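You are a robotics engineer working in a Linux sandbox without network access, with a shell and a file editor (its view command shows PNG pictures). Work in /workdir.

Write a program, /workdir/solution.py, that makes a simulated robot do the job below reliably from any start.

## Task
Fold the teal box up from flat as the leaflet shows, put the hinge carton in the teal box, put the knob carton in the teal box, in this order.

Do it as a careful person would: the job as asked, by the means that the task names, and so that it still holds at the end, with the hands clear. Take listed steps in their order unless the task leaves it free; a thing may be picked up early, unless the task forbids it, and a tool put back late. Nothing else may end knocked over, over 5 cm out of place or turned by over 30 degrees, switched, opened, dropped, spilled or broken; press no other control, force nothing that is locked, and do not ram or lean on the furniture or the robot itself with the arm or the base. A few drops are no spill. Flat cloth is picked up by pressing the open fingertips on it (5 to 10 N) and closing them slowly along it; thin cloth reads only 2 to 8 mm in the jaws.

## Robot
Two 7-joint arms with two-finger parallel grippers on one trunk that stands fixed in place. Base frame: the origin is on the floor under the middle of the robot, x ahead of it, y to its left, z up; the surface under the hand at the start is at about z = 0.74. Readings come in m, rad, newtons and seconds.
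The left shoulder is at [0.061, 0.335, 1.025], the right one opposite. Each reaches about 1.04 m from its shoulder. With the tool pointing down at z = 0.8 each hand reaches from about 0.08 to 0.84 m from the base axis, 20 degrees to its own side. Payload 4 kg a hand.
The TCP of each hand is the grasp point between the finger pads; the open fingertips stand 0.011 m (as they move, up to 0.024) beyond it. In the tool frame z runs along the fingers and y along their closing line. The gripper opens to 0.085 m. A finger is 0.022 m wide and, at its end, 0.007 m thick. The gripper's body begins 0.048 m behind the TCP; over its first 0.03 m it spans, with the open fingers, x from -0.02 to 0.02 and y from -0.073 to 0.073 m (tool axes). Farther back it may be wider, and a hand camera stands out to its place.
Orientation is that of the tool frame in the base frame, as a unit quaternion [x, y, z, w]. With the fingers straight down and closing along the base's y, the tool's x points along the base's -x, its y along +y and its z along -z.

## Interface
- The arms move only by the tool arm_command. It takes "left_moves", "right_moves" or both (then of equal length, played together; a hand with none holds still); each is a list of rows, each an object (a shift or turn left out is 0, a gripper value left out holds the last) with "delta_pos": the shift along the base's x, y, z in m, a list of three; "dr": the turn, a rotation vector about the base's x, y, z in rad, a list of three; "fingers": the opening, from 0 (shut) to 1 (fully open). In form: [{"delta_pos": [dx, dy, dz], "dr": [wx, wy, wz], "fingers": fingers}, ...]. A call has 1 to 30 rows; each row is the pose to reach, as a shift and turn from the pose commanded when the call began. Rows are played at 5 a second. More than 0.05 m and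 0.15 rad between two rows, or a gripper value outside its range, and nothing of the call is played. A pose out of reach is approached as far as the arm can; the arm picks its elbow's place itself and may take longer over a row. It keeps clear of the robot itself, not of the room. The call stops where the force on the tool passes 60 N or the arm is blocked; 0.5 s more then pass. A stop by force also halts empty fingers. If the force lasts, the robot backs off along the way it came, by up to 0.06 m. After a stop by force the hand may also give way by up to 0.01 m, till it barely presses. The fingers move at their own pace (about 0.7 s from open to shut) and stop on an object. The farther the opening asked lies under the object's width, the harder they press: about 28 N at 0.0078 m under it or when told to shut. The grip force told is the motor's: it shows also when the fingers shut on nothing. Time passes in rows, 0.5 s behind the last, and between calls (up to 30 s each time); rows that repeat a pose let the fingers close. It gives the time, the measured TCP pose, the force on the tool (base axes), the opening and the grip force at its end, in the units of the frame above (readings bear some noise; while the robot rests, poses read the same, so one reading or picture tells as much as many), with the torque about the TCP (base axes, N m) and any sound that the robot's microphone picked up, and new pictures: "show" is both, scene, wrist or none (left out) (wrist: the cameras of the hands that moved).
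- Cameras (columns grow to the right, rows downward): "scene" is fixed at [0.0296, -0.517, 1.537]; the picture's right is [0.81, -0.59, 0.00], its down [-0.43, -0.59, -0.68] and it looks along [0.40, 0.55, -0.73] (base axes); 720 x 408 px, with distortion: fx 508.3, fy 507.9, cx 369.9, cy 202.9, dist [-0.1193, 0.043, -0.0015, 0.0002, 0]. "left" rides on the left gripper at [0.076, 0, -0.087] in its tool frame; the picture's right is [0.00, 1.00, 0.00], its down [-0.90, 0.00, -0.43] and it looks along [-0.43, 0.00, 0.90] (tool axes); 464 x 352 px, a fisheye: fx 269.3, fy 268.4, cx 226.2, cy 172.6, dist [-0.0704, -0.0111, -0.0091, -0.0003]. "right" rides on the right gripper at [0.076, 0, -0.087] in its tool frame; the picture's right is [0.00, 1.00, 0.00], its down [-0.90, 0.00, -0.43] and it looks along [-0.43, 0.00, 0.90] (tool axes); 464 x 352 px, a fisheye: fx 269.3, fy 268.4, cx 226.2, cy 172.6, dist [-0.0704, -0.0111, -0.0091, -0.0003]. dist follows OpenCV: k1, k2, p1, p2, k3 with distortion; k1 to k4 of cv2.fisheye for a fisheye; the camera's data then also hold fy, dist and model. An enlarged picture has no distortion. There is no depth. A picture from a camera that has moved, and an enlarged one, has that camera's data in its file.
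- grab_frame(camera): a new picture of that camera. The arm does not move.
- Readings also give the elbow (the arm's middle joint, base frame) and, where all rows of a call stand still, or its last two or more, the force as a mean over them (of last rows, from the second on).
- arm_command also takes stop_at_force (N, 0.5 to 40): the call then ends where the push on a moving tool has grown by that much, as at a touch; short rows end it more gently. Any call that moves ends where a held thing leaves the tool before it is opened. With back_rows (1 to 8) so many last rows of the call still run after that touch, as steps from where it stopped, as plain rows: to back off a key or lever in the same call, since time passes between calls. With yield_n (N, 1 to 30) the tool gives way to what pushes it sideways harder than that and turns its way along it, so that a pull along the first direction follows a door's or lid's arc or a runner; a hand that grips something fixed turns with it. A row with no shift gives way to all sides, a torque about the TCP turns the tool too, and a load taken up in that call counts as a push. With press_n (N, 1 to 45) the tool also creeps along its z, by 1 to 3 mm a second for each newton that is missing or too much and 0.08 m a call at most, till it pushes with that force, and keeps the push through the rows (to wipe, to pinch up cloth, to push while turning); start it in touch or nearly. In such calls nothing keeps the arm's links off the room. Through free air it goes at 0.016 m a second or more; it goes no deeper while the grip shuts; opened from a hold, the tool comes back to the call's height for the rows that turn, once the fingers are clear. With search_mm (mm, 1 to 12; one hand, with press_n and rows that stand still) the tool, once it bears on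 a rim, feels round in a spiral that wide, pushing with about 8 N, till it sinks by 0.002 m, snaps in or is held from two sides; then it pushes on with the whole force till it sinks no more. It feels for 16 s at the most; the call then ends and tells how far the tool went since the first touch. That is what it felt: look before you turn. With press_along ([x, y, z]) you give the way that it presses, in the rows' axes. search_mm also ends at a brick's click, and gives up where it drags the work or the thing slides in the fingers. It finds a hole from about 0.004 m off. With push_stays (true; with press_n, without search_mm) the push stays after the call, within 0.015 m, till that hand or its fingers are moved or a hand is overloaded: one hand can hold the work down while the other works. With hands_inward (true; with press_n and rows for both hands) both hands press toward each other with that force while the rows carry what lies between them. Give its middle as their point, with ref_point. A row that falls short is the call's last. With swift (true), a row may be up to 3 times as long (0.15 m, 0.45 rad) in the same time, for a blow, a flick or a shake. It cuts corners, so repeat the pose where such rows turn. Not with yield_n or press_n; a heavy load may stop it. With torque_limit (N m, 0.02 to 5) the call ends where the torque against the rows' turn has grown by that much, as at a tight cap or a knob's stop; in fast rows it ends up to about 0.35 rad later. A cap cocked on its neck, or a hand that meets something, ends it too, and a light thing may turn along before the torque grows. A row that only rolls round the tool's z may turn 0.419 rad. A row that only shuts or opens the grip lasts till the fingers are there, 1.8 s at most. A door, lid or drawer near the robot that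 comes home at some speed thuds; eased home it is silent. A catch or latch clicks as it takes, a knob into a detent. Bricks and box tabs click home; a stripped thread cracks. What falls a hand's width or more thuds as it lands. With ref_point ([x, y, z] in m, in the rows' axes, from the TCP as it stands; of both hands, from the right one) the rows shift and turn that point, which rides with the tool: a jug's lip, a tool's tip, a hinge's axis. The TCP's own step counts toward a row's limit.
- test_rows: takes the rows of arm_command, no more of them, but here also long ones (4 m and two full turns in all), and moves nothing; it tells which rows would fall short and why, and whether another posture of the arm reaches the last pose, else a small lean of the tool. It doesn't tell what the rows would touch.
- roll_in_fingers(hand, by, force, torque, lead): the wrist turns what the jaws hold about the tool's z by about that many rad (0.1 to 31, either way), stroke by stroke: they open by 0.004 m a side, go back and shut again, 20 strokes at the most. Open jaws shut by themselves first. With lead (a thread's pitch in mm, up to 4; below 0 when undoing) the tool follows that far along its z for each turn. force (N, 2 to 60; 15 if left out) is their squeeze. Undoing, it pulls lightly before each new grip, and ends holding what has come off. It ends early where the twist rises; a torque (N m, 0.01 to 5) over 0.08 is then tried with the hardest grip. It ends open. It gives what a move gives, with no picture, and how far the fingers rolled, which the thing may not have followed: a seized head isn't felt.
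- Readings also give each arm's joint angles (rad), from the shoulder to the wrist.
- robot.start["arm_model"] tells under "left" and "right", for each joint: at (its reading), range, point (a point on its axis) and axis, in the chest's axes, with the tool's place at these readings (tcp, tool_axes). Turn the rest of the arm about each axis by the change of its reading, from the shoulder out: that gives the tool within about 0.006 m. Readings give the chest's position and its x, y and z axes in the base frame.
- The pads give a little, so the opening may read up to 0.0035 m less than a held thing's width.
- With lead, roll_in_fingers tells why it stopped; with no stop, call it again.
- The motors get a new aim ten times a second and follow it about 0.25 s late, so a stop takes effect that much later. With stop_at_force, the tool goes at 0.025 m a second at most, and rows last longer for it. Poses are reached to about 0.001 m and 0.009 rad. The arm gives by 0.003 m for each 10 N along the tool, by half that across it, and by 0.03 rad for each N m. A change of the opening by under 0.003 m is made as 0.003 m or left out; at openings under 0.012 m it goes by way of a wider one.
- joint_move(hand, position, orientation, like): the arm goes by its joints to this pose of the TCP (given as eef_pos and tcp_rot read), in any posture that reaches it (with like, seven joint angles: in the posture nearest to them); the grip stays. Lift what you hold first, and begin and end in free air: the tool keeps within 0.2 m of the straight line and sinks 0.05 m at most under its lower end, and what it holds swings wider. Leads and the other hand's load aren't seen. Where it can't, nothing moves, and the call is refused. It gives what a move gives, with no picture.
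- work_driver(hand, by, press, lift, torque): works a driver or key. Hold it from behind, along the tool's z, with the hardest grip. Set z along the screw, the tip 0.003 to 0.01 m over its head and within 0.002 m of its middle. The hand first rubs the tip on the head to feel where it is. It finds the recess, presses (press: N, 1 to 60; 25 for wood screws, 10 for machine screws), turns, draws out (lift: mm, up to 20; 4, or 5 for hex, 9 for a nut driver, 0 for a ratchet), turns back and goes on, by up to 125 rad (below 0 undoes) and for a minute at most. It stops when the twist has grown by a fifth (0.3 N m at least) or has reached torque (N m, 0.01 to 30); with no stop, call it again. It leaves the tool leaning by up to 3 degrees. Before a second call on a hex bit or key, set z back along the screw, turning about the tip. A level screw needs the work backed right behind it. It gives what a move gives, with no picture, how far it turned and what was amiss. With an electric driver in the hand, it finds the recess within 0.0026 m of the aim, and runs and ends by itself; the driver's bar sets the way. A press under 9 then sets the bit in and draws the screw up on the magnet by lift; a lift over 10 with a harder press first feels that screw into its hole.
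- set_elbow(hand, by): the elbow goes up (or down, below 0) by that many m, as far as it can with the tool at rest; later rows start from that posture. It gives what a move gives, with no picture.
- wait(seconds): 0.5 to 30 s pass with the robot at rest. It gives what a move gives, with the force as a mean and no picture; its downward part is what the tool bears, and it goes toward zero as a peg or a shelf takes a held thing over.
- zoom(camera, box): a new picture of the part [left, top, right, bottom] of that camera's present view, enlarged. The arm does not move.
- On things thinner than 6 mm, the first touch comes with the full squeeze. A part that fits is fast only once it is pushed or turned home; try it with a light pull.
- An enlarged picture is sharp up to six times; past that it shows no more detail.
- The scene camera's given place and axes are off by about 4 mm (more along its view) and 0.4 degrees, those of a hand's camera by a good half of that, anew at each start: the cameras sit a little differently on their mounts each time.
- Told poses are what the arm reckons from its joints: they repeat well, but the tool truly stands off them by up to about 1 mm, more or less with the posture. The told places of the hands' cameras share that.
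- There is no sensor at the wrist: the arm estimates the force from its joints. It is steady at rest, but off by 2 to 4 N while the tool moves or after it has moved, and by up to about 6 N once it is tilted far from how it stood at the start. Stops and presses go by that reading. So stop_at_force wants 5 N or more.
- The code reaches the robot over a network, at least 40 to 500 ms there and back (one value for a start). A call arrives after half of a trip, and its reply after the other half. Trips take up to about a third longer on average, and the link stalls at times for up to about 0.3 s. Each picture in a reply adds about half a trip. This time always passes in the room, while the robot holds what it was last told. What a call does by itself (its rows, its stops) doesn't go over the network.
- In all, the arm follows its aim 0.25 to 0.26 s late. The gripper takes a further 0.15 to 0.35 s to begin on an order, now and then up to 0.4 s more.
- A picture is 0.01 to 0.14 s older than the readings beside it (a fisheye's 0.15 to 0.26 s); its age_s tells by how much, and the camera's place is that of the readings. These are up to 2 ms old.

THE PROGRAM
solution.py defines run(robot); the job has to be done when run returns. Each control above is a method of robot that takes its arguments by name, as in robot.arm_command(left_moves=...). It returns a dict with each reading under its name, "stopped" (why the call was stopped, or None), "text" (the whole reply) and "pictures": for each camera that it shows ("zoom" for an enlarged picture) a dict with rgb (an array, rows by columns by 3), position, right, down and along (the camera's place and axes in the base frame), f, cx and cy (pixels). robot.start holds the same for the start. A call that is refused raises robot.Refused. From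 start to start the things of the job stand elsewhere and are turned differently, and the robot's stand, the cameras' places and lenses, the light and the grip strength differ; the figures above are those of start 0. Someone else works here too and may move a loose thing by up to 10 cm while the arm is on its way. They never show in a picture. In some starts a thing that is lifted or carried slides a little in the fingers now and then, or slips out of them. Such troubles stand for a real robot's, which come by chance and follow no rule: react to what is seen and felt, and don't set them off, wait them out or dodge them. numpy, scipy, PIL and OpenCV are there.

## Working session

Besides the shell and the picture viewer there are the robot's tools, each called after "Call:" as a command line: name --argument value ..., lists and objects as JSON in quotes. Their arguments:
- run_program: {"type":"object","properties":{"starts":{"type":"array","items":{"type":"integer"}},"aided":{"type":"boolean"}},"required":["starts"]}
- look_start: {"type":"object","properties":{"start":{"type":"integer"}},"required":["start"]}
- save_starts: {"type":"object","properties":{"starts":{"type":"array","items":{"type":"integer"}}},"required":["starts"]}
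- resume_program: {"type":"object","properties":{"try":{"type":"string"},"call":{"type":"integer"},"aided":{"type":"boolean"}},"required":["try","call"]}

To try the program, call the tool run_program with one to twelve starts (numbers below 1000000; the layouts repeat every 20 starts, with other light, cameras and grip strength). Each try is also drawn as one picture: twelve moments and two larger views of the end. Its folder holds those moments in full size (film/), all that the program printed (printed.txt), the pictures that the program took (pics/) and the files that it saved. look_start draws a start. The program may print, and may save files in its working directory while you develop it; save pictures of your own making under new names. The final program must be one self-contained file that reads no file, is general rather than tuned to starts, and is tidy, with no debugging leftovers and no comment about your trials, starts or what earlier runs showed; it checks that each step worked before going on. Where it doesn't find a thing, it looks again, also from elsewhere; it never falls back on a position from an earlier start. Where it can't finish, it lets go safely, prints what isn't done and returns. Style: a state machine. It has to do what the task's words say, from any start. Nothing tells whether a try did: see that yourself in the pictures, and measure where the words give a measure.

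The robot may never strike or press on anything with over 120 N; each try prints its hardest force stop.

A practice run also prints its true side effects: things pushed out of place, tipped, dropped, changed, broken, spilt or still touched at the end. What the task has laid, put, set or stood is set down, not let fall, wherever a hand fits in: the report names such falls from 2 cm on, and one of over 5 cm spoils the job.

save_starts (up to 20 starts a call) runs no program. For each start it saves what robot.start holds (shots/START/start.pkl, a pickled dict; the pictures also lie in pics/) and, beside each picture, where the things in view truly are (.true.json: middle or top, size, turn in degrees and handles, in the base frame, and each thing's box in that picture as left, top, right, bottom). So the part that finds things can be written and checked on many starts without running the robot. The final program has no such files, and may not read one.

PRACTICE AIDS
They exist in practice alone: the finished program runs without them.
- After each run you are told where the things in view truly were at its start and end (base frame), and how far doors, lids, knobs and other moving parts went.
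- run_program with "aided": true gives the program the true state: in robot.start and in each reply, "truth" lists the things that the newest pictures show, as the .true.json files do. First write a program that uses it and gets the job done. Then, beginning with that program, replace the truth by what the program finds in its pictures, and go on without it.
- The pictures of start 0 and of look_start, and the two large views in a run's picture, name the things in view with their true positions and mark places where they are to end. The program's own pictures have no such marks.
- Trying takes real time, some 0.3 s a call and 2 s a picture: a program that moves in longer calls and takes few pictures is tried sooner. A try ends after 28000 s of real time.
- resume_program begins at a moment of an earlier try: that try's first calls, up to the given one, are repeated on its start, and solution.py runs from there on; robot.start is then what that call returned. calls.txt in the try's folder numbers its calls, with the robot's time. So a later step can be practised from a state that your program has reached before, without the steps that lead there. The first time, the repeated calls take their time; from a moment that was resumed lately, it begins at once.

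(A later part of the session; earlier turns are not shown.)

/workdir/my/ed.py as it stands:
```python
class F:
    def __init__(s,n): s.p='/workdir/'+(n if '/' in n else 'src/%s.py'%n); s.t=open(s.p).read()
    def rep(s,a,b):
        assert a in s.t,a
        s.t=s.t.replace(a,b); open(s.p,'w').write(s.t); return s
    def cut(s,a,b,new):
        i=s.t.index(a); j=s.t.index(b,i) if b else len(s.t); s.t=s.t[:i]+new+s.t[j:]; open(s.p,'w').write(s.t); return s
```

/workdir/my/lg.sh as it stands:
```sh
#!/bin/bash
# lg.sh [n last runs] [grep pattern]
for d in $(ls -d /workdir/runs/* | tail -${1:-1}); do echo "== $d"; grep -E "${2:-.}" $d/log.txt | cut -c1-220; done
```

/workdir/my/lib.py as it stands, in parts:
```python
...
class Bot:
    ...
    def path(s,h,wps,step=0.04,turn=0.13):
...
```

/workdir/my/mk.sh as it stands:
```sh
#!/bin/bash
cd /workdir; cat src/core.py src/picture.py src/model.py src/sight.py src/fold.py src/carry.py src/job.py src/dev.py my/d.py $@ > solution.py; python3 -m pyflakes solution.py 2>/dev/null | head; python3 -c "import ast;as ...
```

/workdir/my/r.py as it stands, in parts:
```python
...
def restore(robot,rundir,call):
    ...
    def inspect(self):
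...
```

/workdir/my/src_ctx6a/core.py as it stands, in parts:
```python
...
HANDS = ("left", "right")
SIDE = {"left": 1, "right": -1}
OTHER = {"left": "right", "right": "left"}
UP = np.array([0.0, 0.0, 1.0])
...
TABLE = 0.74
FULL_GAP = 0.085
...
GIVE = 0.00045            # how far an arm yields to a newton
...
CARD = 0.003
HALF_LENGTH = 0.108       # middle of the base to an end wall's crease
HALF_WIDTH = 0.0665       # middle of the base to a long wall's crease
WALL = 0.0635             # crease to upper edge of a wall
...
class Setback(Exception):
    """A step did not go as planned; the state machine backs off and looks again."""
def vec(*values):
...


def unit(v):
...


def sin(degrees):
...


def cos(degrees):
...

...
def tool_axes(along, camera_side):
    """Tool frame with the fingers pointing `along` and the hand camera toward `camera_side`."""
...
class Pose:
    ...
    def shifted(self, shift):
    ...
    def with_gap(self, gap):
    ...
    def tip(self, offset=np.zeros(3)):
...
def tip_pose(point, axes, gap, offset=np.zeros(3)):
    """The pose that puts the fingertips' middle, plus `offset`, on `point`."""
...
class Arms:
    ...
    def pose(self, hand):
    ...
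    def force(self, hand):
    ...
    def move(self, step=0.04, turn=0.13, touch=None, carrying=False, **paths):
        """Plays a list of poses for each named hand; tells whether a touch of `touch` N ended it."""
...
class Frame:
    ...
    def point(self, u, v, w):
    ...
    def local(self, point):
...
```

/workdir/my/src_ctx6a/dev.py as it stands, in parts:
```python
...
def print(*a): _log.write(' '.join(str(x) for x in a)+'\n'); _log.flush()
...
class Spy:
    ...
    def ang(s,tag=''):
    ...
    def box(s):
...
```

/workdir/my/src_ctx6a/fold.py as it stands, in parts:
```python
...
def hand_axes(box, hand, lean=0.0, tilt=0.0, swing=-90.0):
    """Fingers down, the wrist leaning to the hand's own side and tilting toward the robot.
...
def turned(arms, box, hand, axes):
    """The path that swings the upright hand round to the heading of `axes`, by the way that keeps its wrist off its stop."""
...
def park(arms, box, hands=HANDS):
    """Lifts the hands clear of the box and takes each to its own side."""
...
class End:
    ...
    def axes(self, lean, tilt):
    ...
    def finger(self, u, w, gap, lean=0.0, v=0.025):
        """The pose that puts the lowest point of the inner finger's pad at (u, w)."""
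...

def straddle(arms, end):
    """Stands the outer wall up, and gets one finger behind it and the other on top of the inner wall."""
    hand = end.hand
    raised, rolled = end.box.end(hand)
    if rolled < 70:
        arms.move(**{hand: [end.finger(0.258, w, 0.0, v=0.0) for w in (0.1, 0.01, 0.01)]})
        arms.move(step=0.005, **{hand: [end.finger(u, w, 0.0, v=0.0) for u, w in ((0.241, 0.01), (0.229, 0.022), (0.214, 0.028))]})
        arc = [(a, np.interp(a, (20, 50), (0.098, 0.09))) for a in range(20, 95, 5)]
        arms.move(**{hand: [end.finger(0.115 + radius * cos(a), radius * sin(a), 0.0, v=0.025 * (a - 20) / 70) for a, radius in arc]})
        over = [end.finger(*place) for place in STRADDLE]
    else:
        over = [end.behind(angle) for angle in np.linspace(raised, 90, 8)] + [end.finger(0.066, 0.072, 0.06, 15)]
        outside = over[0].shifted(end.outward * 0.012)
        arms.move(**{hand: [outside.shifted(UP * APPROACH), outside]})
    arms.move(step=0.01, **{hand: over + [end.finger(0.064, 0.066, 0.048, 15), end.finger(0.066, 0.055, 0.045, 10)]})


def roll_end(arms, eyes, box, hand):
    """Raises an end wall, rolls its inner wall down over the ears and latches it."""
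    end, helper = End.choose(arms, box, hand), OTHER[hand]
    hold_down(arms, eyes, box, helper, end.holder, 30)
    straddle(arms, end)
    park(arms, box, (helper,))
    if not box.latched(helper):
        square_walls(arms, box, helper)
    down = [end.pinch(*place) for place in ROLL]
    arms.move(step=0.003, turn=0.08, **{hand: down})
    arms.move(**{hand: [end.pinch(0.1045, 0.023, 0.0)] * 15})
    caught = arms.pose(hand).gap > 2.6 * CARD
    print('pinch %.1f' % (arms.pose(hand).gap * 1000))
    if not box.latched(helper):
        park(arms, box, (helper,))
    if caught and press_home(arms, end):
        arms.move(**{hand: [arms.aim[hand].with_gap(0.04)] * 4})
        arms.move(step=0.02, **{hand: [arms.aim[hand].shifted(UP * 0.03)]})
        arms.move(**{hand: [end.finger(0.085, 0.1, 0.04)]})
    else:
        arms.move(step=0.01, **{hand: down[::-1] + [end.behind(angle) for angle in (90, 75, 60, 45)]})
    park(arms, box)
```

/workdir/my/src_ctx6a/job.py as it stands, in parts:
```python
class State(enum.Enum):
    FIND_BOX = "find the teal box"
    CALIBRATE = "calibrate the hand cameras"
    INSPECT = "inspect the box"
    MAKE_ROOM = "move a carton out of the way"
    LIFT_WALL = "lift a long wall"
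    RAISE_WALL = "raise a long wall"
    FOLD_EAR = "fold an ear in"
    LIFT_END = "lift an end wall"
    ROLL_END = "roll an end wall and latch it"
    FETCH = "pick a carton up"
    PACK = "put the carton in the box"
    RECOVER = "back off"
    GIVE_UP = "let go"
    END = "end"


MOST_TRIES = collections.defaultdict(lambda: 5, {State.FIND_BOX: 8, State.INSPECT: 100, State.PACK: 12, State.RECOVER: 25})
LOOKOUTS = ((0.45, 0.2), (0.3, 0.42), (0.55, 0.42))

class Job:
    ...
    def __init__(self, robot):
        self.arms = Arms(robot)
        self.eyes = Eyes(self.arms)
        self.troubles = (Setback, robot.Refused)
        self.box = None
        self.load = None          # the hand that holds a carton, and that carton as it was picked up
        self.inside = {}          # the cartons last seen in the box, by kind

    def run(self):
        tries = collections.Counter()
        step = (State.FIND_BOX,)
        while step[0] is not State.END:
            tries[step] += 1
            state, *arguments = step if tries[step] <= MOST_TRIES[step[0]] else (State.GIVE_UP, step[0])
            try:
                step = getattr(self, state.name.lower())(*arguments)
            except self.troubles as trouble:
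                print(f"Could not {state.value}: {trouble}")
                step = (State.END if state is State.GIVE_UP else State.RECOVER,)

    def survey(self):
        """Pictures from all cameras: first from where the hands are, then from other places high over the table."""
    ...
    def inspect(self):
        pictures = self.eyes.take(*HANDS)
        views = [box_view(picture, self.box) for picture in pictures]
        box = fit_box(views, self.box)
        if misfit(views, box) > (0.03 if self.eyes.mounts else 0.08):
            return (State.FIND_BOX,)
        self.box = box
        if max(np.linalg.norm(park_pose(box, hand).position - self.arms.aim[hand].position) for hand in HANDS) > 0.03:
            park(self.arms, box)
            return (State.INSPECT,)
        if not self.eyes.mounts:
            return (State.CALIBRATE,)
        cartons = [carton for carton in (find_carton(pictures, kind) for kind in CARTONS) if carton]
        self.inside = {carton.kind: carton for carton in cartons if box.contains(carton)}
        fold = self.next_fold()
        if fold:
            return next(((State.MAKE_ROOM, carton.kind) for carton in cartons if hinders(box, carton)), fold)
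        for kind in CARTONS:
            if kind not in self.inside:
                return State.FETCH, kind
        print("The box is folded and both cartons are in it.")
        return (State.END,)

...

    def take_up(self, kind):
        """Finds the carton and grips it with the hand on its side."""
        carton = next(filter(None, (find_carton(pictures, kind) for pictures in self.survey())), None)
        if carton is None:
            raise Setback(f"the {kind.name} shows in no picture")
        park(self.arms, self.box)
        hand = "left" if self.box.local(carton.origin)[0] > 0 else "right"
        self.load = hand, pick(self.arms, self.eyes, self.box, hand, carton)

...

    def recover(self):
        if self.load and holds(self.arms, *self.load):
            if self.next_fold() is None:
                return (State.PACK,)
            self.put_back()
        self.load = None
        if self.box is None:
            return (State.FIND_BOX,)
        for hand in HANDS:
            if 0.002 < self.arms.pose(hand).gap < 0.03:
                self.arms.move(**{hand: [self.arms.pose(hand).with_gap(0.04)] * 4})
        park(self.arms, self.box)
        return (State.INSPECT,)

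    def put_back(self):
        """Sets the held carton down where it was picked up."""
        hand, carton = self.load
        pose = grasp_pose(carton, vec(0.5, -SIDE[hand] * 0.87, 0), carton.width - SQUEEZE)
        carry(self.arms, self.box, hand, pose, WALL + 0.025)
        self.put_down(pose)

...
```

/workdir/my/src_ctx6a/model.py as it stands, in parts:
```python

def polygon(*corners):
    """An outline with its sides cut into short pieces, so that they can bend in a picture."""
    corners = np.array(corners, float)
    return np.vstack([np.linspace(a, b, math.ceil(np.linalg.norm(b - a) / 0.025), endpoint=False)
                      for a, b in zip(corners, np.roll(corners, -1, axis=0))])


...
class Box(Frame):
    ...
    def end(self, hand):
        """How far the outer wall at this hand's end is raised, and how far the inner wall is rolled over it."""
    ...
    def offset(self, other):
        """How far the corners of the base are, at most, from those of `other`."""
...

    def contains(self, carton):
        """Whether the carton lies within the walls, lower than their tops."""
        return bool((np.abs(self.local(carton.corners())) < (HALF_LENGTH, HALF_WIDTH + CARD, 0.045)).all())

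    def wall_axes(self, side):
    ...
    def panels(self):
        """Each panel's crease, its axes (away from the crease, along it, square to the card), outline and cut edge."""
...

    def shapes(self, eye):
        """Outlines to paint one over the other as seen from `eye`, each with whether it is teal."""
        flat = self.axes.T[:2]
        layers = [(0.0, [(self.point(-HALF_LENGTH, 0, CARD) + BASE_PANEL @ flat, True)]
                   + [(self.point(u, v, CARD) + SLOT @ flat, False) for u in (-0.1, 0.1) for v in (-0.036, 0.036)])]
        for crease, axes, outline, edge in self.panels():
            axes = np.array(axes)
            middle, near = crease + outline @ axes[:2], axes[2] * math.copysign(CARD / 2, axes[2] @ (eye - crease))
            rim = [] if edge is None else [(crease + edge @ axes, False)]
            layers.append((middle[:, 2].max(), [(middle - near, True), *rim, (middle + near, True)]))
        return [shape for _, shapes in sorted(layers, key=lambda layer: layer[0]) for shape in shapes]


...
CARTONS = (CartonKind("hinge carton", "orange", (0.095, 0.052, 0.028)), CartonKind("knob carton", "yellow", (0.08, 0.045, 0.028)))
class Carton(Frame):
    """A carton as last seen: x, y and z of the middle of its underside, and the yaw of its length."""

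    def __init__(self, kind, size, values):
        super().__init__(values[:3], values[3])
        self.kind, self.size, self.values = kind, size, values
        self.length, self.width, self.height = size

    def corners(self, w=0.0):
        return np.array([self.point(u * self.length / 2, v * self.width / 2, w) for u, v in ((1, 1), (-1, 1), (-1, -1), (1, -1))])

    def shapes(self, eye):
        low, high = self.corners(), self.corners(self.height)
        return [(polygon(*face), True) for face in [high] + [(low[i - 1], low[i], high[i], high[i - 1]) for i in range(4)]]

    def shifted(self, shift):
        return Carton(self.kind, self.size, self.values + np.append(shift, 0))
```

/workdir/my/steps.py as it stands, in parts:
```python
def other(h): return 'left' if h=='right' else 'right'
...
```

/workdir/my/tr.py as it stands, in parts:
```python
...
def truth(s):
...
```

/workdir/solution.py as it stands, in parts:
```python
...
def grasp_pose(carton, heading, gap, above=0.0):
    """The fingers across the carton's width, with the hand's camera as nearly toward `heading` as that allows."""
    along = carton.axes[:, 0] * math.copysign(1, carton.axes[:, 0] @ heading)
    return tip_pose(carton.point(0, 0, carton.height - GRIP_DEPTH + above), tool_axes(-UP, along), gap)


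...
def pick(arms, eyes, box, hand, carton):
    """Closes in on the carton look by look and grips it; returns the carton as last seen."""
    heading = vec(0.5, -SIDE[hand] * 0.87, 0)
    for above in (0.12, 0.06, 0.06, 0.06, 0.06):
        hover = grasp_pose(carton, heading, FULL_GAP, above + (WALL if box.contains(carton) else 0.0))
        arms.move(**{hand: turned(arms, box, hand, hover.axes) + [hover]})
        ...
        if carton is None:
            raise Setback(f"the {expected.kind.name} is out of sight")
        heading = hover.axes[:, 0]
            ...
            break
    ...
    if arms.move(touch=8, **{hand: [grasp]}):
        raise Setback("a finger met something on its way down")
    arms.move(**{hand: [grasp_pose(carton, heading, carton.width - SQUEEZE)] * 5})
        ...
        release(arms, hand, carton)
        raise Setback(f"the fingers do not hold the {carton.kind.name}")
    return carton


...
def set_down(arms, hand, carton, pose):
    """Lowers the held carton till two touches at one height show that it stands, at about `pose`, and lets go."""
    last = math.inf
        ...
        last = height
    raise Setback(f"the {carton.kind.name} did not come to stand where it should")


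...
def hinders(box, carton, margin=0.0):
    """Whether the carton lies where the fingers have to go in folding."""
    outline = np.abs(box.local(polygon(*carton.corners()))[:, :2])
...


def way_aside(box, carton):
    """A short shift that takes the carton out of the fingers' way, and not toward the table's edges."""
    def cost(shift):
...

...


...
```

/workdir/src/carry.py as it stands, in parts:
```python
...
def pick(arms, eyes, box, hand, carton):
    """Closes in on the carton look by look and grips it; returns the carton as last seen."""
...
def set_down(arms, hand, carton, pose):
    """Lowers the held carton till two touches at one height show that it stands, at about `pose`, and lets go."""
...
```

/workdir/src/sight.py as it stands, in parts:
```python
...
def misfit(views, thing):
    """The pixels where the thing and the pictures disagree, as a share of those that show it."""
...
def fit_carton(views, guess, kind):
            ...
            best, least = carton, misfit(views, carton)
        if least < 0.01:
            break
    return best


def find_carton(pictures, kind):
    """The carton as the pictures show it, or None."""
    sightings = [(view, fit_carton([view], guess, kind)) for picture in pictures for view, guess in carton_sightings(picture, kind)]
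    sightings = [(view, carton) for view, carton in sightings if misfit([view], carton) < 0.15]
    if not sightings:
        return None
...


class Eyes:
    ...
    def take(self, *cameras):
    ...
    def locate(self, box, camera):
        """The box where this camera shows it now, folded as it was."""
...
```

```bash
cd /workdir && grep -E "MAKE_ROOM|ROLL_END|press|click" runs/064_start105/log.txt runs/064_start103/log.txt runs/064_start108/log.txt | cut -c6-190; sed -n '380,400p' runs/064_start108/calls.txt | cut -c1-120
```

```text
064_start105/log.txt:#27 MAKE_ROOM hinge carton
064_start105/log.txt:#244 ROLL_END left
064_start105/log.txt:#269 l:104,21,15.3 e0,-3,19 F6,10,39 o10.4  heard: click, click
064_start105/log.txt:  > press gap 0.009 F 34 39 d0,-3,2.3  Fw=87 LFe=90 LNe=90 Liw=99 Low=90 Lwt=81 Nw=87 RFe=90 RNe=91
064_start105/log.txt:#304 ROLL_END right
064_start105/log.txt:#324 r:-101,23,15.7 e3,-1,15 F-2,5,34 o9.6  heard: click, click
064_start105/log.txt:  > press gap 0.009 F 34 40 d3,0,-0.2  Fw=89 LFe=90 LNe=90 Liw=99 Low=90 Lwt=80 Nw=89 RFe=90 RNe=90 Riw=88 Row=90 Rwt=92
064_start103/log.txt:#215 ROLL_END left
064_start103/log.txt:#239 l:104,23,16.8 e0,-2,16 F0,2,4 o9.9  heard: click, click stopped in row 9 (left hand): the held thing left the tool; the commanded pose is now the measured one
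064_start103/log.txt:  > press gap 0.009 F 36 41 d0,-3,1.4  Fw=88 LFe=90 LNe=90 Liw=91 Low=90 Lwt=90 Nw=90 RFe=90 RNe=90
064_start103/log.txt:#276 ROLL_END right
064_start103/log.txt:  > press gap 0.009 F 32 40 d1,8,0.5  Fw=88 LFe=90 LNe=90 Liw=91 Low=90 Lwt=89 Nw=90 RFe=90 RNe=90 Riw=109 Row=90 Rwt=70
064_start103/log.txt:#301 r:-104,-26,17.7 e0,-1,17 F0,8,32 o9.6  heard: click, click
064_start103/log.txt:  > press gap 0.006 F 32 39 d2,6,0.5  Fw=89 LFe=90 LNe=90 Liw=91 Low=90 Lwt=89 Nw=90 RFe=90 RNe=90 Riw=94 Row=90 Rwt=86
064_start108/log.txt:#223 ROLL_END left
064_start108/log.txt:#246 l:105,-26,18.0 e0,-1,17 F0,1,2 o10.0  heard: click, click stopped in row 12 (left hand): the held thing left the tool; the commanded pose is now the measured o
064_start108/log.txt:  > press gap 0.009 F 27 38 d0,2,-1.2  Fw=88 LFe=90 LNe=90 Liw=91 Low=90 Lwt=89 Nw=89 RFe=90 RNe=92
064_start108/log.txt:#260 MAKE_ROOM knob carton
064_start108/log.txt:#313 ROLL_END right
064_start108/log.txt:#332 r:-105,-24,17.1 e-1,1,16 F-1,2,3 o9.6  heard: click, click stopped in row 11 (right hand): the held thing left the tool; the commanded pose is now the measured
064_start108/log.txt:  > press gap 0.009 F 35 41 d1,4,0.1  Fw=89 LFe=90 LNe=90 Liw=91 Low=90 Lwt=88 Nw=89 RFe=90 RNe=90 Riw=89 Row=90 Rwt=92
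380 761.8 s grab_frame
381 762.1 s grab_frame
382 762.4 s grab_frame
383 766.6 s arm_command
384 767.5 s arm_command
385 768.5 s arm_command
386 769.4 s arm_command
387 775.5 s arm_command
388 777.2 s arm_command
389 778.5 s wait
390 778.7 s grab_frame
391 780.1 s arm_command
392 781.3 s wait
393 781.5 s grab_frame
394 783.3 s arm_command
395 786.2 s arm_command
396 787.9 s arm_command
397 789.6 s arm_command
398 795.2 s arm_command
399 797.5 s arm_command
400 798.8 s arm_command
```

```bash
cd /workdir && cat > my/g.py <<'EOF'
def go(robot):
    global SQUEEZE,GRIP_DEPTH
    restore(robot,'064_start106',348); spy.verbose=False
    arms,eyes=job.arms,job.eyes
    job.inspect(); kind=CARTONS[1]; hand='right'
    carton=find_carton(eyes.take('scene',*HANDS),kind)
    for sq,dep in ((.004,.015),(.004,.023),(.006,.023),(.004,.015)):
        SQUEEZE,GRIP_DEPTH=sq,dep
        carton=pick(arms,eyes,job.box,hand,carton); home=arms.aim[hand]
        def note(tag):
            r=spy.grab_frame(camera=hand); t=spy.truth[kind.name]; p=arms.pose(hand)
            print(tag,'t%.1f'%arms.readings['t'],'grip %.1f'%arms.readings[hand+'_finger_force'],'o%.1f'%(p.gap*1000),'F',arms.force(hand),'depth %.0f'%(1000*(t['centre'][2]+.014-p.tip()[2])),'tilt',t.get('tilt'))
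        note('sq%g d%g'%(sq,dep))
        try:
            for sh in ((0,0,.025),(-.04,.02,.03),(0,0,.03),(-.04,.02,.03),(0,0,.025)):
                arms.move(carrying=True,step=.005,**{hand:[home.shifted(vec(*sh))]}); note('  mv')
            set_down(arms,hand,carton,home)
        except Setback as e:
            print('  ',str(e)[:70]); arms.move(**{hand:[arms.aim[hand].with_gap(.07).shifted(UP*.08)]})
EOF
my/mk.sh my/r.py my/g.py
```

```text
(no output)
```

Call:
resume_program --try "064_start106" --call 348 --aided true

```text
start 106: the program ran to its end; ended at 799 s after 92 calls; force stops 0; side effects: none; picture: runs/065_start106/film.png
truly, at the start (base frame, m): teal box middle [0.562, 0.113, 0.741], turned -119.0 degrees; hinge carton middle [0.572, 0.388, 0.754], turned -83.0 degrees; teal box inside top [0.565, 0.112, 0.743], turned -119.0 degrees; knob carton middle [0.686, -0.31, 0.754], turned 40.0 degrees; teal box left front ear middle [0.542, 0.278, 0.741], turned to 0.0 degrees (shut 90.0, open 0.0); teal box right inner wall middle [0.46, -0.069, 0.741], turned to 0.0 degrees (shut 90.0, open 0.0); teal box right back ear middle [0.581, -0.051, 0.741], turned to 0.0 degrees (shut 90.0, open 0.0); teal box right wall top middle [0.477, -0.039, 0.741], turned to 0.0 degrees (shut 90.0, open 0.0); teal box left wall top middle [0.646, 0.266, 0.741], turned to 0.0 degrees (shut 90.0, open 0.0); teal box right outer wall middle [0.494, -0.009, 0.741], turned to 0.0 degrees (shut 90.0, open 0.0); teal box left outer wall middle [0.63, 0.236, 0.741], turned to 0.0 degrees (shut 90.0, open 0.0); teal box left inner wall middle [0.663, 0.296, 0.741], turned to 0.0 degrees (shut 90.0, open 0.0); teal box front wall middle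 [0.476, 0.161, 0.741], turned to 0.0 degrees (shut 90.0, open 0.0); teal box right front ear middle [0.412, 0.042, 0.741], turned to 0.0 degrees (shut 90.0, open 0.0); teal box left back ear middle [0.712, 0.184, 0.741], turned to 0.0 degrees (shut 90.0, open 0.0); teal box back wall middle [0.647, 0.066, 0.741], turned to 0.0 degrees (shut 90.0, open 0.0)
truly, at the end (base frame, m): teal box middle [0.559, 0.122, 0.741], turned -119.0 degrees; hinge carton middle [0.573, 0.158, 0.757], turned -119.0 degrees; teal box inside top [0.562, 0.12, 0.743], turned -119.0 degrees; knob carton middle [0.686, -0.311, 0.754], turned 40.0 degrees; teal box left wall top middle [0.61, 0.213, 0.804], turned to 90.8 degrees (shut 90.0, open 0.0); teal box left outer wall middle [0.612, 0.216, 0.773], turned to 89.6 degrees (shut 90.0, open 0.0); teal box front wall middle [0.5, 0.154, 0.773], turned to 89.3 degrees (shut 90.0, open 0.0); teal box back wall middle [0.617, 0.089, 0.773], turned to 89.3 degrees (shut 90.0, open 0.0); leaflet middle [0.856, 0.092, 0.873], turned -90.0 degrees; teal box right wall top middle [0.507, 0.03, 0.805], turned to 84.3 degrees (shut 90.0, open 0.0); teal box right inner wall middle [0.509, 0.033, 0.774], turned to 95.0 degrees (shut 90.0, open 0.0); teal box right outer wall middle [0.506, 0.027, 0.773], turned to 89.6 degrees (shut 90.0, open 0.0); teal box right back ear middle [0.539, 0.012, 0.772], turned to 89.6 degrees (shut 90.0, open 0.0)
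truly, parts that move: teal box left front ear turns from 90 (shut) to 0 (open) degrees: 0 at the start, -22 to 156.1 on the way, 89.6 at the end; teal box right inner wall turns from 90 (shut) to 0 (open) degrees: 0 at the start, 0 to 130.5 on the way, 95 at the end; teal box right back ear turns from 90 (shut) to 0 (open) degrees: 0 at the start, -13.4 to 155.1 on the way, 89.6 at the end; teal box right wall top turns from 90 (shut) to 0 (open) degrees: 0 at the start, 0 to 85.5 on the way, 84.3 at the end; teal box left wall top turns from 90 (shut) to 0 (open) degrees: 0 at the start, 0 to 92 on the way, 90.8 at the end; teal box right outer wall turns from 90 (shut) to 0 (open) degrees: 0 at the start, 0 to 90.5 on the way, 89.6 at the end; teal box left outer wall turns from 90 (shut) to 0 (open) degrees: 0 at the start, 0 to 91 on the way, 89.6 at the end; teal box left inner wall turns from 90 (shut) to 0 (open) degrees: 0 at the start, 0 to 131.4 on the way, 88.6 at the end
```

```bash
cd /workdir; my/lg.sh | grep -v carton# | cut -c1-140
```

```text
== /workdir/runs/065_start106
  see#351 m0.000 [-1.   0.1 -0.3] 89 91 88 92 98/90 94 90 178 90 177 h[39.  5.  4.]
sq0.004 d0.015 t698.6 grip 9.8 o44.5 F [-0.9 -1.  -0.3] depth 14 tilt 0
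#367 r:-315,-324,34.8 e-1,0,-3 F0,0,1 o41.0  stopped in row 6 (right hand): the held thing left the tool; the commanded pose is now the meas
   stopped in row 6 (right hand): the held thing left the tool; the comma
sq0.004 d0.023 t713.1 grip 9.9 o44.5 F [-0.5  0.2  1. ] depth 22 tilt 0
  mv t715.2 grip 10.1 o44.5 F [-1.  -0.5 -1.5] depth 22 tilt 0
  mv t718.2 grip 10.3 o44.5 F [-1.   0.4  0. ] depth 23 tilt 0
  mv t720.9 grip 9.3 o44.5 F [-2.  -1.2  0.9] depth 22 tilt 0
  mv t723.6 grip 9.6 o44.5 F [0.1 0.1 0.3] depth 22 tilt 0
  mv t726.5 grip 9.8 o44.5 F [-0.6  0.4 -0.2] depth 22 tilt 0
#389 r:-315,-324,5.8 e0,0,15 F-1,1,2 o44.5  stopped in row 2 (right hand): the force on the tool changed by as much as was asked; the comman
#390 r:-315,-324,5.8 e0,0,15 F-1,1,1 o44.5  stopped in row 1 (right hand): the force on the tool changed by as much as was asked; the comman
sq0.006 d0.023 t746.1 grip 15.5 o44.5 F [-1.8  0.3  1.5] depth 22 tilt 0
  mv t748.3 grip 15.8 o44.5 F [-0.8 -0.2  0.9] depth 22 tilt 0
  mv t751.2 grip 16.2 o44.5 F [-0.6  1.1  0.5] depth 23 tilt 0
  mv t753.9 grip 15.2 o44.5 F [-0.8  0.2 -0.3] depth 22 tilt 0
  mv t756.7 grip 15.4 o44.5 F [ 0.2 -0.4 -0.1] depth 23 tilt 0
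  mv t759.6 grip 15.5 o44.5 F [-0.9  0.2  0. ] depth 17 tilt 0
#413 r:-315,-323,11.1 e0,0,20 F0,0,2 o44.5  stopped in row 2 (right hand): the force on the tool changed by as much as was asked; the comman
#414 r:-315,-323,11.1 e0,0,20 F0,0,2 o44.5  stopped in row 1 (right hand): the force on the tool changed by as much as was asked; the comman
sq0.004 d0.015 t778.2 grip 10.2 o44.5 F [-0.9  0.4  0.1] depth 14 tilt 0
  mv t780.3 grip 9.9 o44.5 F [-1.5 -0.2 -0.5] depth 14 tilt 0
  mv t783.2 grip 9.9 o44.5 F [-1.7  0.   0.5] depth 14 tilt 0
  mv t785.9 grip 10.0 o44.5 F [-1.2 -0.5 -0.3] depth 15 tilt 0
  mv t788.6 grip 10.4 o44.5 F [-0.1  0.  -0.4] depth 14 tilt 0
  mv t791.5 grip 9.9 o44.5 F [-0.5  0.1  0.6] depth 15 tilt 0
#437 r:-315,-323,13.5 e0,0,15 F0,1,2 o44.5  stopped in row 2 (right hand): the force on the tool changed by as much as was asked; the comman
#438 r:-315,-324,13.5 e0,0,15 F0,1,1 o44.5  stopped in row 1 (right hand): the force on the tool changed by as much as was asked; the comman
```

```bash
cd /workdir
cat > src/carry.py <<'EOF'


GRIP_DEPTH = 0.021        # how far the fingertips reach down a carton's sides
SQUEEZE = 0.004           # how far under a carton's width the jaws are told to close
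FINGER_BULK = 0.013       # how far a finger stands out behind its pad, level with a carton's top
LINK_BULK = 0.033         # and level with the box's rim
WORK_ZONES = ((0.285, 0.045), (0.17, 0.125), (0.07, 0.175))     # half length and width of where the fingers go in folding


def grasp_pose(carton, heading, gap, above=0.0):
    """The fingers across the carton's width, with the hand's camera as nearly toward `heading` as that allows."""
    along = carton.axes[:, 0] * math.copysign(1, carton.axes[:, 0] @ heading)
    return tip_pose(carton.point(0, 0, carton.height - GRIP_DEPTH + above), tool_axes(-UP, along), gap)


def inward_heading(hand):
    return vec(0.5, -SIDE[hand] * 0.87, 0)


def holds(arms, hand, carton):
    return abs(arms.pose(hand).gap - carton.width) < 0.7 * SQUEEZE and arms.aim[hand].gap < carton.width


def finger_room(box, carton, others):
    """How far each finger can stand off the carton's side without meeting the box or another carton."""
    room = math.inf
    for points, bulk in [(box.rim(), LINK_BULK)] + [(other.outline(), FINGER_BULK) for other in others]:
        along, across = np.abs(carton.local(points)[:, :2]).T
        room = min(room, across[along < 0.018].min(initial=math.inf) - bulk - carton.width / 2)
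    return room


def close_in(arms, eyes, box, hand, carton):
    """Brings the open hand over the carton look by look; returns the carton as last seen."""
    heading = inward_heading(hand)
    for above in (0.12, 0.075, 0.075, 0.075, 0.075):
        hover = grasp_pose(carton, heading, FULL_GAP, above + (0.04 if box.surrounds(carton) else 0.0))
        arms.move(**{hand: turned(arms, box, hand, hover.axes) + [hover]})
        expected, carton = carton, find_carton(eyes.take(hand), carton.kind)
        if carton is None:
            raise Setback(f"the {expected.kind.name} is out of sight")
        heading = hover.axes[:, 0]
        if above < 0.1 and np.linalg.norm(carton.origin - expected.origin) < 0.01:
            break
    return carton


def grip(arms, hand, carton, room):
    """The hand that hovers over the carton goes down round it and closes."""
    hover = arms.aim[hand]
    grasp = grasp_pose(carton, hover.axes[:, 0], min(FULL_GAP, carton.width + 2 * np.clip(room - 0.002, 0.004, 0.012)))
    arms.move(**{hand: [replace(grasp, position=np.append(grasp.position[:2], hover.position[2]))] * 3})
    if arms.move(touch=8, **{hand: [grasp]}):
        raise Setback("a finger met something on its way down")
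    arms.move(**{hand: [grasp_pose(carton, hover.axes[:, 0], carton.width - SQUEEZE)] * 5})
    if not holds(arms, hand, carton):
        release(arms, hand, carton)
        raise Setback(f"the fingers do not hold the {carton.kind.name}")


def carry(arms, box, hand, pose, height):
    """Takes the held carton to `height` above `pose`; away from the box it is turned while still low."""
    start, above = arms.aim[hand], pose.shifted(UP * height)
    rise = max(0.0, above.position[2] - start.position[2])
    clear = np.linalg.norm(box.rim()[:, :2] - start.position[:2], axis=1).min(initial=math.inf) > 0.11
    arms.move(carrying=True, step=0.02, **{hand: [start.shifted(UP * min(rise, 0.03 if clear else rise))]})
    turn = turned(arms, box, hand, above.axes)
    arms.move(carrying=True, step=0.03, **{hand: turn + [replace(turn[-1], position=start.position + UP * rise), above]})


def set_down(arms, hand, carton, pose):
    """Lowers the held carton till two touches at one height show that it stands, at about `pose`, and lets go."""
    last = math.inf
    for _ in range(5):
        if not arms.move(touch=6, carrying=True, **{hand: [pose.shifted(-UP * 0.015)]}):
            break
        height = arms.pose(hand).position[2] - pose.position[2]
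        if last - height < 0.002 and height < GRIP_DEPTH:
            return release(arms, hand, carton)
        last = height
    raise Setback(f"the {carton.kind.name} did not come to stand where it should")


def release(arms, hand, carton):
    opened = arms.aim[hand].with_gap(max(arms.pose(hand).gap, carton.width) + 0.007)
    arms.move(**{hand: [opened] * 4})
    arms.move(step=0.02, **{hand: [opened.shifted(UP * 0.09)]})


def drag(arms, hand, carton, shift):
    """The hand that hovers over the carton shuts, stands on its top and slides it by `shift`."""
    hover = arms.aim[hand]
    top = tip_pose(carton.point(0, 0, 0.02) + unit(shift) * 0.006, hover.axes, 0.0)
    arms.move(**{hand: [replace(top, position=np.append(top.position[:2], hover.position[2] + 0.015))] * 5})
    if not arms.move(touch=6, **{hand: [top.shifted(-UP * 0.005)]}):
        raise Setback(f"the fingers missed the {carton.kind.name}")
    pressing = arms.aim[hand].shifted(-UP * 8 * GIVE)
    arms.move(step=0.005, **{hand: [pressing, pressing, pressing.shifted(shift + unit(shift) * 0.004)]})


def shifts():
    """For each way over the table, ever longer shifts along it."""
    return [[vec(cos(way), sin(way), 0) * length for length in np.arange(0.005, 0.3, 0.005)] for way in range(0, 360, 15)]


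def way_out(box, carton):
    """The shortest slide that takes a carton from beside the box to where the fingers have room round it."""
    def distance(shift):
        return np.linalg.norm(box.local(carton.origin + shift)[:2])

    ways = (shift for way in shifts() for shift in way if distance(shift) > distance(0) + 0.8 * np.linalg.norm(shift))
    return min((shift for shift in ways if finger_room(box, carton.shifted(shift), ()) > 0.025), key=np.linalg.norm)


def hinders(box, carton, margin=0.0):
    """Whether the carton lies where the fingers have to go in folding."""
    outline = np.abs(box.local(carton.outline())[:, :2])
    return any((outline < np.add(zone, margin)).all(axis=1).any() for zone in WORK_ZONES)


def way_aside(box, carton):
    """A short shift that takes the carton out of the fingers' way, and not toward the table's edges."""
    def cost(shift):
        spot = carton.origin + shift
        return np.linalg.norm(shift) + 0.7 * np.linalg.norm(spot - box.origin) + 0.5 * abs(spot[0] - box.origin[0])

    return next(shift for shift in sorted(itertools.chain(*shifts()), key=cost) if not hinders(box, carton.shifted(shift), 0.015))


def berth(box, hand, carton, packed):
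    """Where the carton is to stand across the box: in the half that those already `packed` leave free."""
    half = -np.sign(box.local(packed[0].origin)[0]) if packed else SIDE[hand]
    return box.point(half * (0.06 - carton.width / 2), 0, CARD)


def berth_pose(box, hand, carton, packed):
    return tip_pose(berth(box, hand, carton, packed) + UP * (carton.height - GRIP_DEPTH), hand_axes(box, hand), carton.width - SQUEEZE)
EOF
python3 - <<'EOF'
import sys; sys.path.insert(0,'my')
from ed import F
m=F('model')
m.rep('''def polygon(*corners):''','''def polygon(*corners, piece=0.025):''').rep("np.linalg.norm(b - a) / 0.025","np.linalg.norm(b - a) / piece")
m.rep('''    def contains(self, carton):
        """Whether the carton lies within the walls, lower than their tops."""
        return bool((np.abs(self.local(carton.corners())) < (HALF_LENGTH, HALF_WIDTH + CARD, 0.045)).all())
''','''    def surrounds(self, carton):
        return bool((np.abs(self.local(carton.origin)[:2]) < (HALF_LENGTH, HALF_WIDTH)).all())

    def rim(self):
        """Points along the panels' edges where these stand higher than a carton."""
        points = np.vstack([crease + polygon(*outline, piece=0.006) @ np.array(axes[:2]) for crease, axes, outline, _ in self.panels()])
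        return points[points[:, 2] > TABLE + 0.035]
''')
m.rep('''    """A carton as last seen: x, y and z of the middle of its underside, and the yaw of its length."""

    def __init__(self, kind, size, values):
        super().__init__(values[:3], values[3])
        self.kind, self.size, self.values = kind, size, values
''','''    """A carton as last seen: x, y and z of the middle of its underside, and the yaw of its length.

    It is `level` unless the pictures agree badly with that, as when it leans on something.
    """

    def __init__(self, kind, size, values, level=True):
        super().__init__(values[:3], values[3])
        self.kind, self.size, self.values, self.level = kind, size, values, level
''')
m.rep('''    def shapes(self, eye):
        low, high''','''    def outline(self):
        return polygon(*self.corners(), piece=0.006)

    def shapes(self, eye):
        low, high''')
s=F('sight')
s.rep('''        if least < 0.01:
            break
    return best
''','''        if least < 0.01:
            break
    return Carton(kind, best.size, best.values, least < 0.08)
''')
s.rep('''    sightings = [(view, carton) for view, carton in sightings if misfit([view], carton) < 0.15]
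''','''    sightings = [(view, carton) for view, carton in sightings if carton.level] or [
        (view, carton) for view, carton in sightings if misfit([view], carton) < 0.35]
''')
f=F('fold')
f.rep('''        arms.move(**{hand: [end.finger(0.085, 0.1, 0.04)]})
''','''        arms.move(**{hand: [end.finger(0.085, 0.1, 0.04)]})
        seat(arms, box, hand)
''')
f.rep('''def straddle(''','''def seat(arms, box, hand):
    """Presses a latched wall's top level with the shut fingertips."""
    top = tip_pose(box.point(SIDE[hand] * 0.103, 0, WALL + CARD), hand_axes(box, hand), 0.0)
    arms.move(**{hand: [top.shifted(UP * 0.03)] * 4})
    arms.move(step=0.005, **{hand: [top.shifted(-UP * 35 * GIVE)] * 8})
    spy.ang('seat F%.0f' % arms.force(hand)[2])


def straddle(''')
j=F('job')
j.rep('''    FETCH = "pick a carton up"
''','''    FETCH = "pick a carton up"
    NUDGE = "slide a carton to where it can be gripped"
''')
j.cut("MOST_TRIES =","LOOKOUTS",'''MOST_TRIES = collections.defaultdict(lambda: 5, {State.FIND_BOX: 8, State.INSPECT: 150, State.MAKE_ROOM: 10, State.FETCH: 15,
                                                 State.NUDGE: 10, State.PACK: 30, State.RECOVER: 40})
''')
j.rep('''        self.inside = {}          # the cartons last seen in the box, by kind
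''','''        self.inside = {}          # the cartons last seen in the box, by kind
        self.placed = set()       # the kinds that were set down there, and did not just fall in
        self.tries = collections.Counter()
''')
j.rep("        tries = collections.Counter()\n        step","        step").rep("            tries[step] += 1","            self.tries[step] += 1").rep("step if tries[step]","step if self.tries[step]")
j.rep("if box.contains(carton)}","if box.surrounds(carton)}")
j.rep('''            if kind not in self.inside:
                return State.FETCH, kind
''','''            if kind not in self.inside or kind not in self.placed:
                return State.FETCH, kind
''')
j.cut("    def take_up(","    def recover(",'''    def others(self, kind):
        return [carton for carton in self.inside.values() if carton.kind != kind]

    def take_up(self, kind):
        """Finds the carton and grips it with the hand on its side; where that has no room, returns the step that makes some."""
        carton = next(filter(None, (find_carton(pictures, kind) for pictures in self.survey())), None)
        if carton is None:
            raise Setback(f"the {kind.name} shows in no picture")
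        park(self.arms, self.box)
        hand = "left" if self.box.local(carton.origin)[0] > 0 else "right"
        self.placed.discard(kind)
        self.hover = hand, close_in(self.arms, self.eyes, self.box, hand, carton)
        hand, carton = self.hover
        room = finger_room(self.box, carton, self.others(kind))
        print('  room %.1f level %s' % (room * 1000, carton.level))
        if room < 0.002 or not carton.level:
            return State.NUDGE, kind
        grip(self.arms, hand, carton, room)
        self.load = hand, carton
        return None

    def nudge(self, kind):
        hand, carton = self.hover
        if self.box.surrounds(carton):
            shift = (berth(self.box, hand, carton, self.others(kind)) - carton.origin) * (1, 1, 0)
        else:
            shift = way_out(self.box, carton)
        drag(self.arms, hand, carton, shift)
        park(self.arms, self.box)
        return (State.INSPECT,)

    def put_down(self, pose):
        hand, carton = self.load
        set_down(self.arms, hand, carton, pose)
        self.load = None
        park(self.arms, self.box)

    def make_room(self, kind):
        detour = self.take_up(kind)
        if detour:
            return detour
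        hand, carton = self.load
        aside = self.arms.aim[hand].shifted(way_aside(self.box, carton))
        carry(self.arms, self.box, hand, aside, 0.025)
        self.put_down(aside)
        return (State.INSPECT,)

    def fetch(self, kind):
        return self.take_up(kind) or (State.PACK,)

    def pack(self):
        hand, carton = self.load
        for _ in range(3):
            pose = berth_pose(self.box, hand, carton, self.others(carton.kind))
            carry(self.arms, self.box, hand, pose, WALL + 0.025)
            found = self.eyes.locate(self.box, OTHER[hand])
            if found.offset(self.box) < 0.006:
                self.put_down(pose)
                self.placed.add(carton.kind)
                return (State.INSPECT,)
            self.box = found
        raise Setback("the box keeps moving")

''')
j.rep("vec(0.5, -SIDE[hand] * 0.87, 0)","inward_heading(hand)")
EOF
cat > my/g.py <<'EOF'
def go(robot):
    restore(robot,'064_start105',279); spy.verbose=True
    job.inspect(); spy.ang('before'); seat(job.arms,job.box,'left'); park(job.arms,job.box); spy.ang('after')
EOF
grep -n "see#2[6-9]" runs/064_start105/log.txt
```

```text
5:  see#27 m0.000 [ 0.3  0.1 -0.1] -1 0 1 1 2 1 0 2 0 1
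44:  see#281 m0.000 [ 0.2 -0.5  0.3] 89 87 91 90 93 93 90 178 2 -5
```

```bash
cd /workdir && sed -i "s/'064_start105',279/'064_start105',281/" my/g.py && my/mk.sh my/r.py my/g.py && grep -c "def seat" solution.py && sed -n '/def take_up/,/def put_down/p' src/job.py | head -8
```

```text
1
    def take_up(self, kind):
        """Finds the carton and grips it with the hand on its side; where that has no room, returns the step that makes some."""
        carton = next(filter(None, (find_carton(pictures, kind) for pictures in self.survey())), None)
        if carton is None:
            raise Setback(f"the {kind.name} shows in no picture")
        park(self.arms, self.box)
        hand = "left" if self.box.local(carton.origin)[0] > 0 else "right"
        self.placed.discard(kind)
```

Call:
resume_program --try "064_start105" --call 281 --aided true

```text
start 105: the program ran to its end; ended at 556 s after 12 calls; force stops 0; side effects: none; picture: runs/066_start105/film.png
truly, at the start (base frame, m): teal box middle [0.443, 0.008, 0.741], turned -99.0 degrees; hinge carton middle [0.459, 0.326, 0.754], turned -61.0 degrees; teal box inside top [0.447, 0.008, 0.743], turned -99.0 degrees; knob carton middle [0.48, -0.314, 0.754], turned 126.0 degrees; teal box right back ear middle [0.517, -0.14, 0.741], turned to 0.0 degrees (shut 90.0, open 0.0); teal box left inner wall middle [0.476, 0.215, 0.741], turned to 0.0 degrees (shut 90.0, open 0.0); teal box left wall top middle [0.471, 0.181, 0.741], turned to 0.0 degrees (shut 90.0, open 0.0); teal box right wall top middle [0.415, -0.164, 0.741], turned to 0.0 degrees (shut 90.0, open 0.0); teal box left outer wall middle [0.465, 0.147, 0.741], turned to 0.0 degrees (shut 90.0, open 0.0); teal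 box right inner wall middle [0.409, -0.198, 0.741], turned to 0.0 degrees (shut 90.0, open 0.0); teal box right outer wall middle [0.421, -0.13, 0.741], turned to 0.0 degrees (shut 90.0, open 0.0); teal box left back ear middle [0.56, 0.126, 0.741], turned to 0.0 degrees (shut 90.0, open 0.0); teal box left front ear middle [0.369, 0.157, 0.741], turned to 0.0 degrees (shut 90.0, open 0.0); teal box back wall middle [0.54, -0.007, 0.741], turned to 0.0 degrees (shut 90.0, open 0.0); teal box right front ear middle [0.326, -0.109, 0.741], turned to 0.0 degrees (shut 90.0, open 0.0); leaflet middle [0.739, 0.031, 0.873], turned -94.0 degrees
truly, at the end (base frame, m): teal box middle [0.451, 0.005, 0.741], turned -99.0 degrees; hinge carton middle [0.454, 0.344, 0.754], turned -60.0 degrees; teal box inside top [0.455, 0.004, 0.743], turned -99.0 degrees; knob carton middle [0.48, -0.314, 0.754], turned 126.0 degrees; teal box left wall top middle [0.468, 0.109, 0.804], turned to 91.6 degrees (shut 90.0, open 0.0); teal box left outer wall middle [0.468, 0.112, 0.773], turned to 89.6 degrees (shut 90.0, open 0.0); teal box left inner wall middle [0.467, 0.105, 0.773], turned to 87.8 degrees (shut 90.0, open 0.0); teal box left back ear middle [0.505, 0.103, 0.773], turned to 89.6 degrees (shut 90.0, open 0.0); teal box right back ear middle [0.473, -0.104, 0.773], turned to 90.1 degrees (shut 90.0, open 0.0); teal box left front ear middle [0.43, 0.115, 0.773], turned to 89.6 degrees (shut 90.0, open 0.0); teal box right front ear middle [0.398, -0.092, 0.773], turned to 91.4 degrees (shut 90.0, open 0.0); teal box right wall top middle [0.425, -0.168, 0.742], turned to -0.0 degrees (shut 90.0, open 0.0); teal box right outer wall middle [0.43, -0.133, 0.742], turned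 to 0.1 degrees (shut 90.0, open 0.0); teal box right inner wall middle [0.42, -0.202, 0.742], turned to -0.0 degrees (shut 90.0, open 0.0); teal box back wall middle [0.518, -0.005, 0.773], turned to 87.9 degrees (shut 90.0, open 0.0); teal box front wall middle [0.385, 0.015, 0.773], turned to 87.9 degrees (shut 90.0, open 0.0)
truly, parts that move: teal box right back ear turns from 90 (shut) to 0 (open) degrees: 0 at the start, -16.7 to 154.8 on the way, 90.1 at the end; teal box left inner wall turns from 90 (shut) to 0 (open) degrees: 0 at the start, 0 to 130.4 on the way, 87.8 at the end; teal box left wall top turns from 90 (shut) to 0 (open) degrees: 0 at the start, 0 to 92.5 on the way, 91.6 at the end; teal box right wall top turns from 90 (shut) to 0 (open) degrees: 0 at the start, 0 to 0 on the way, -0 at the end; teal box left outer wall turns from 90 (shut) to 0 (open) degrees: 0 at the start, 0 to 91.9 on the way, 89.6 at the end; teal box right inner wall turns from 90 (shut) to 0 (open) degrees: 0 at the start, 0 to 0 on the way, -0 at the end; teal box right outer wall turns from 90 (shut) to 0 (open) degrees: 0 at the start, 0 to 0.1 on the way, 0.1 at the end; teal box left back ear turns from 90 (shut) to 0 (open) degrees: 0 at the start, -16.7 to 158.3 on the way, 89.6 at the end
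```

```bash
cd /workdir; my/lg.sh | cut -c1-160
```

```text
== /workdir/runs/066_start105
  see#284 m0.000 [ 0.2 -0.3  0.3] 89 87 91 90 92 93 90 178 2 -3
  > before d0,0,-0.3  Fw=88 LFe=90 LNe=90 Liw=99 Low=90 Lwt=80 Nw=88 RFe=90 RNe=91
#286 l:102,0,96.6 e0,0,0 F1,0,-1 
#287 l:101,0,65.1 e-1,0,14 F1,7,28 
  > seat F28 d0,0,-0.3  Fw=88 LFe=90 LNe=90 Liw=88 Low=90 Lwt=92 Nw=88 RFe=90 RNe=91
#289 l:101,0,100.6 e0,1,1 F1,-1,0 r:-169,10,220.0 e0,0,0 F1,0,0 
#290 l:169,0,220.6 e0,0,1 F1,1,-2 
#291 r:-170,0,219.8 e0,0,0 F1,0,0 
#292 l:169,0,220.1 e0,0,0 F1,1,-2 r:-170,0,219.8 e0,0,0 F1,0,0 
  > after d0,1,-0.3  Fw=88 LFe=90 LNe=90 Liw=88 Low=90 Lwt=92 Nw=88 RFe=90 RNe=91
```

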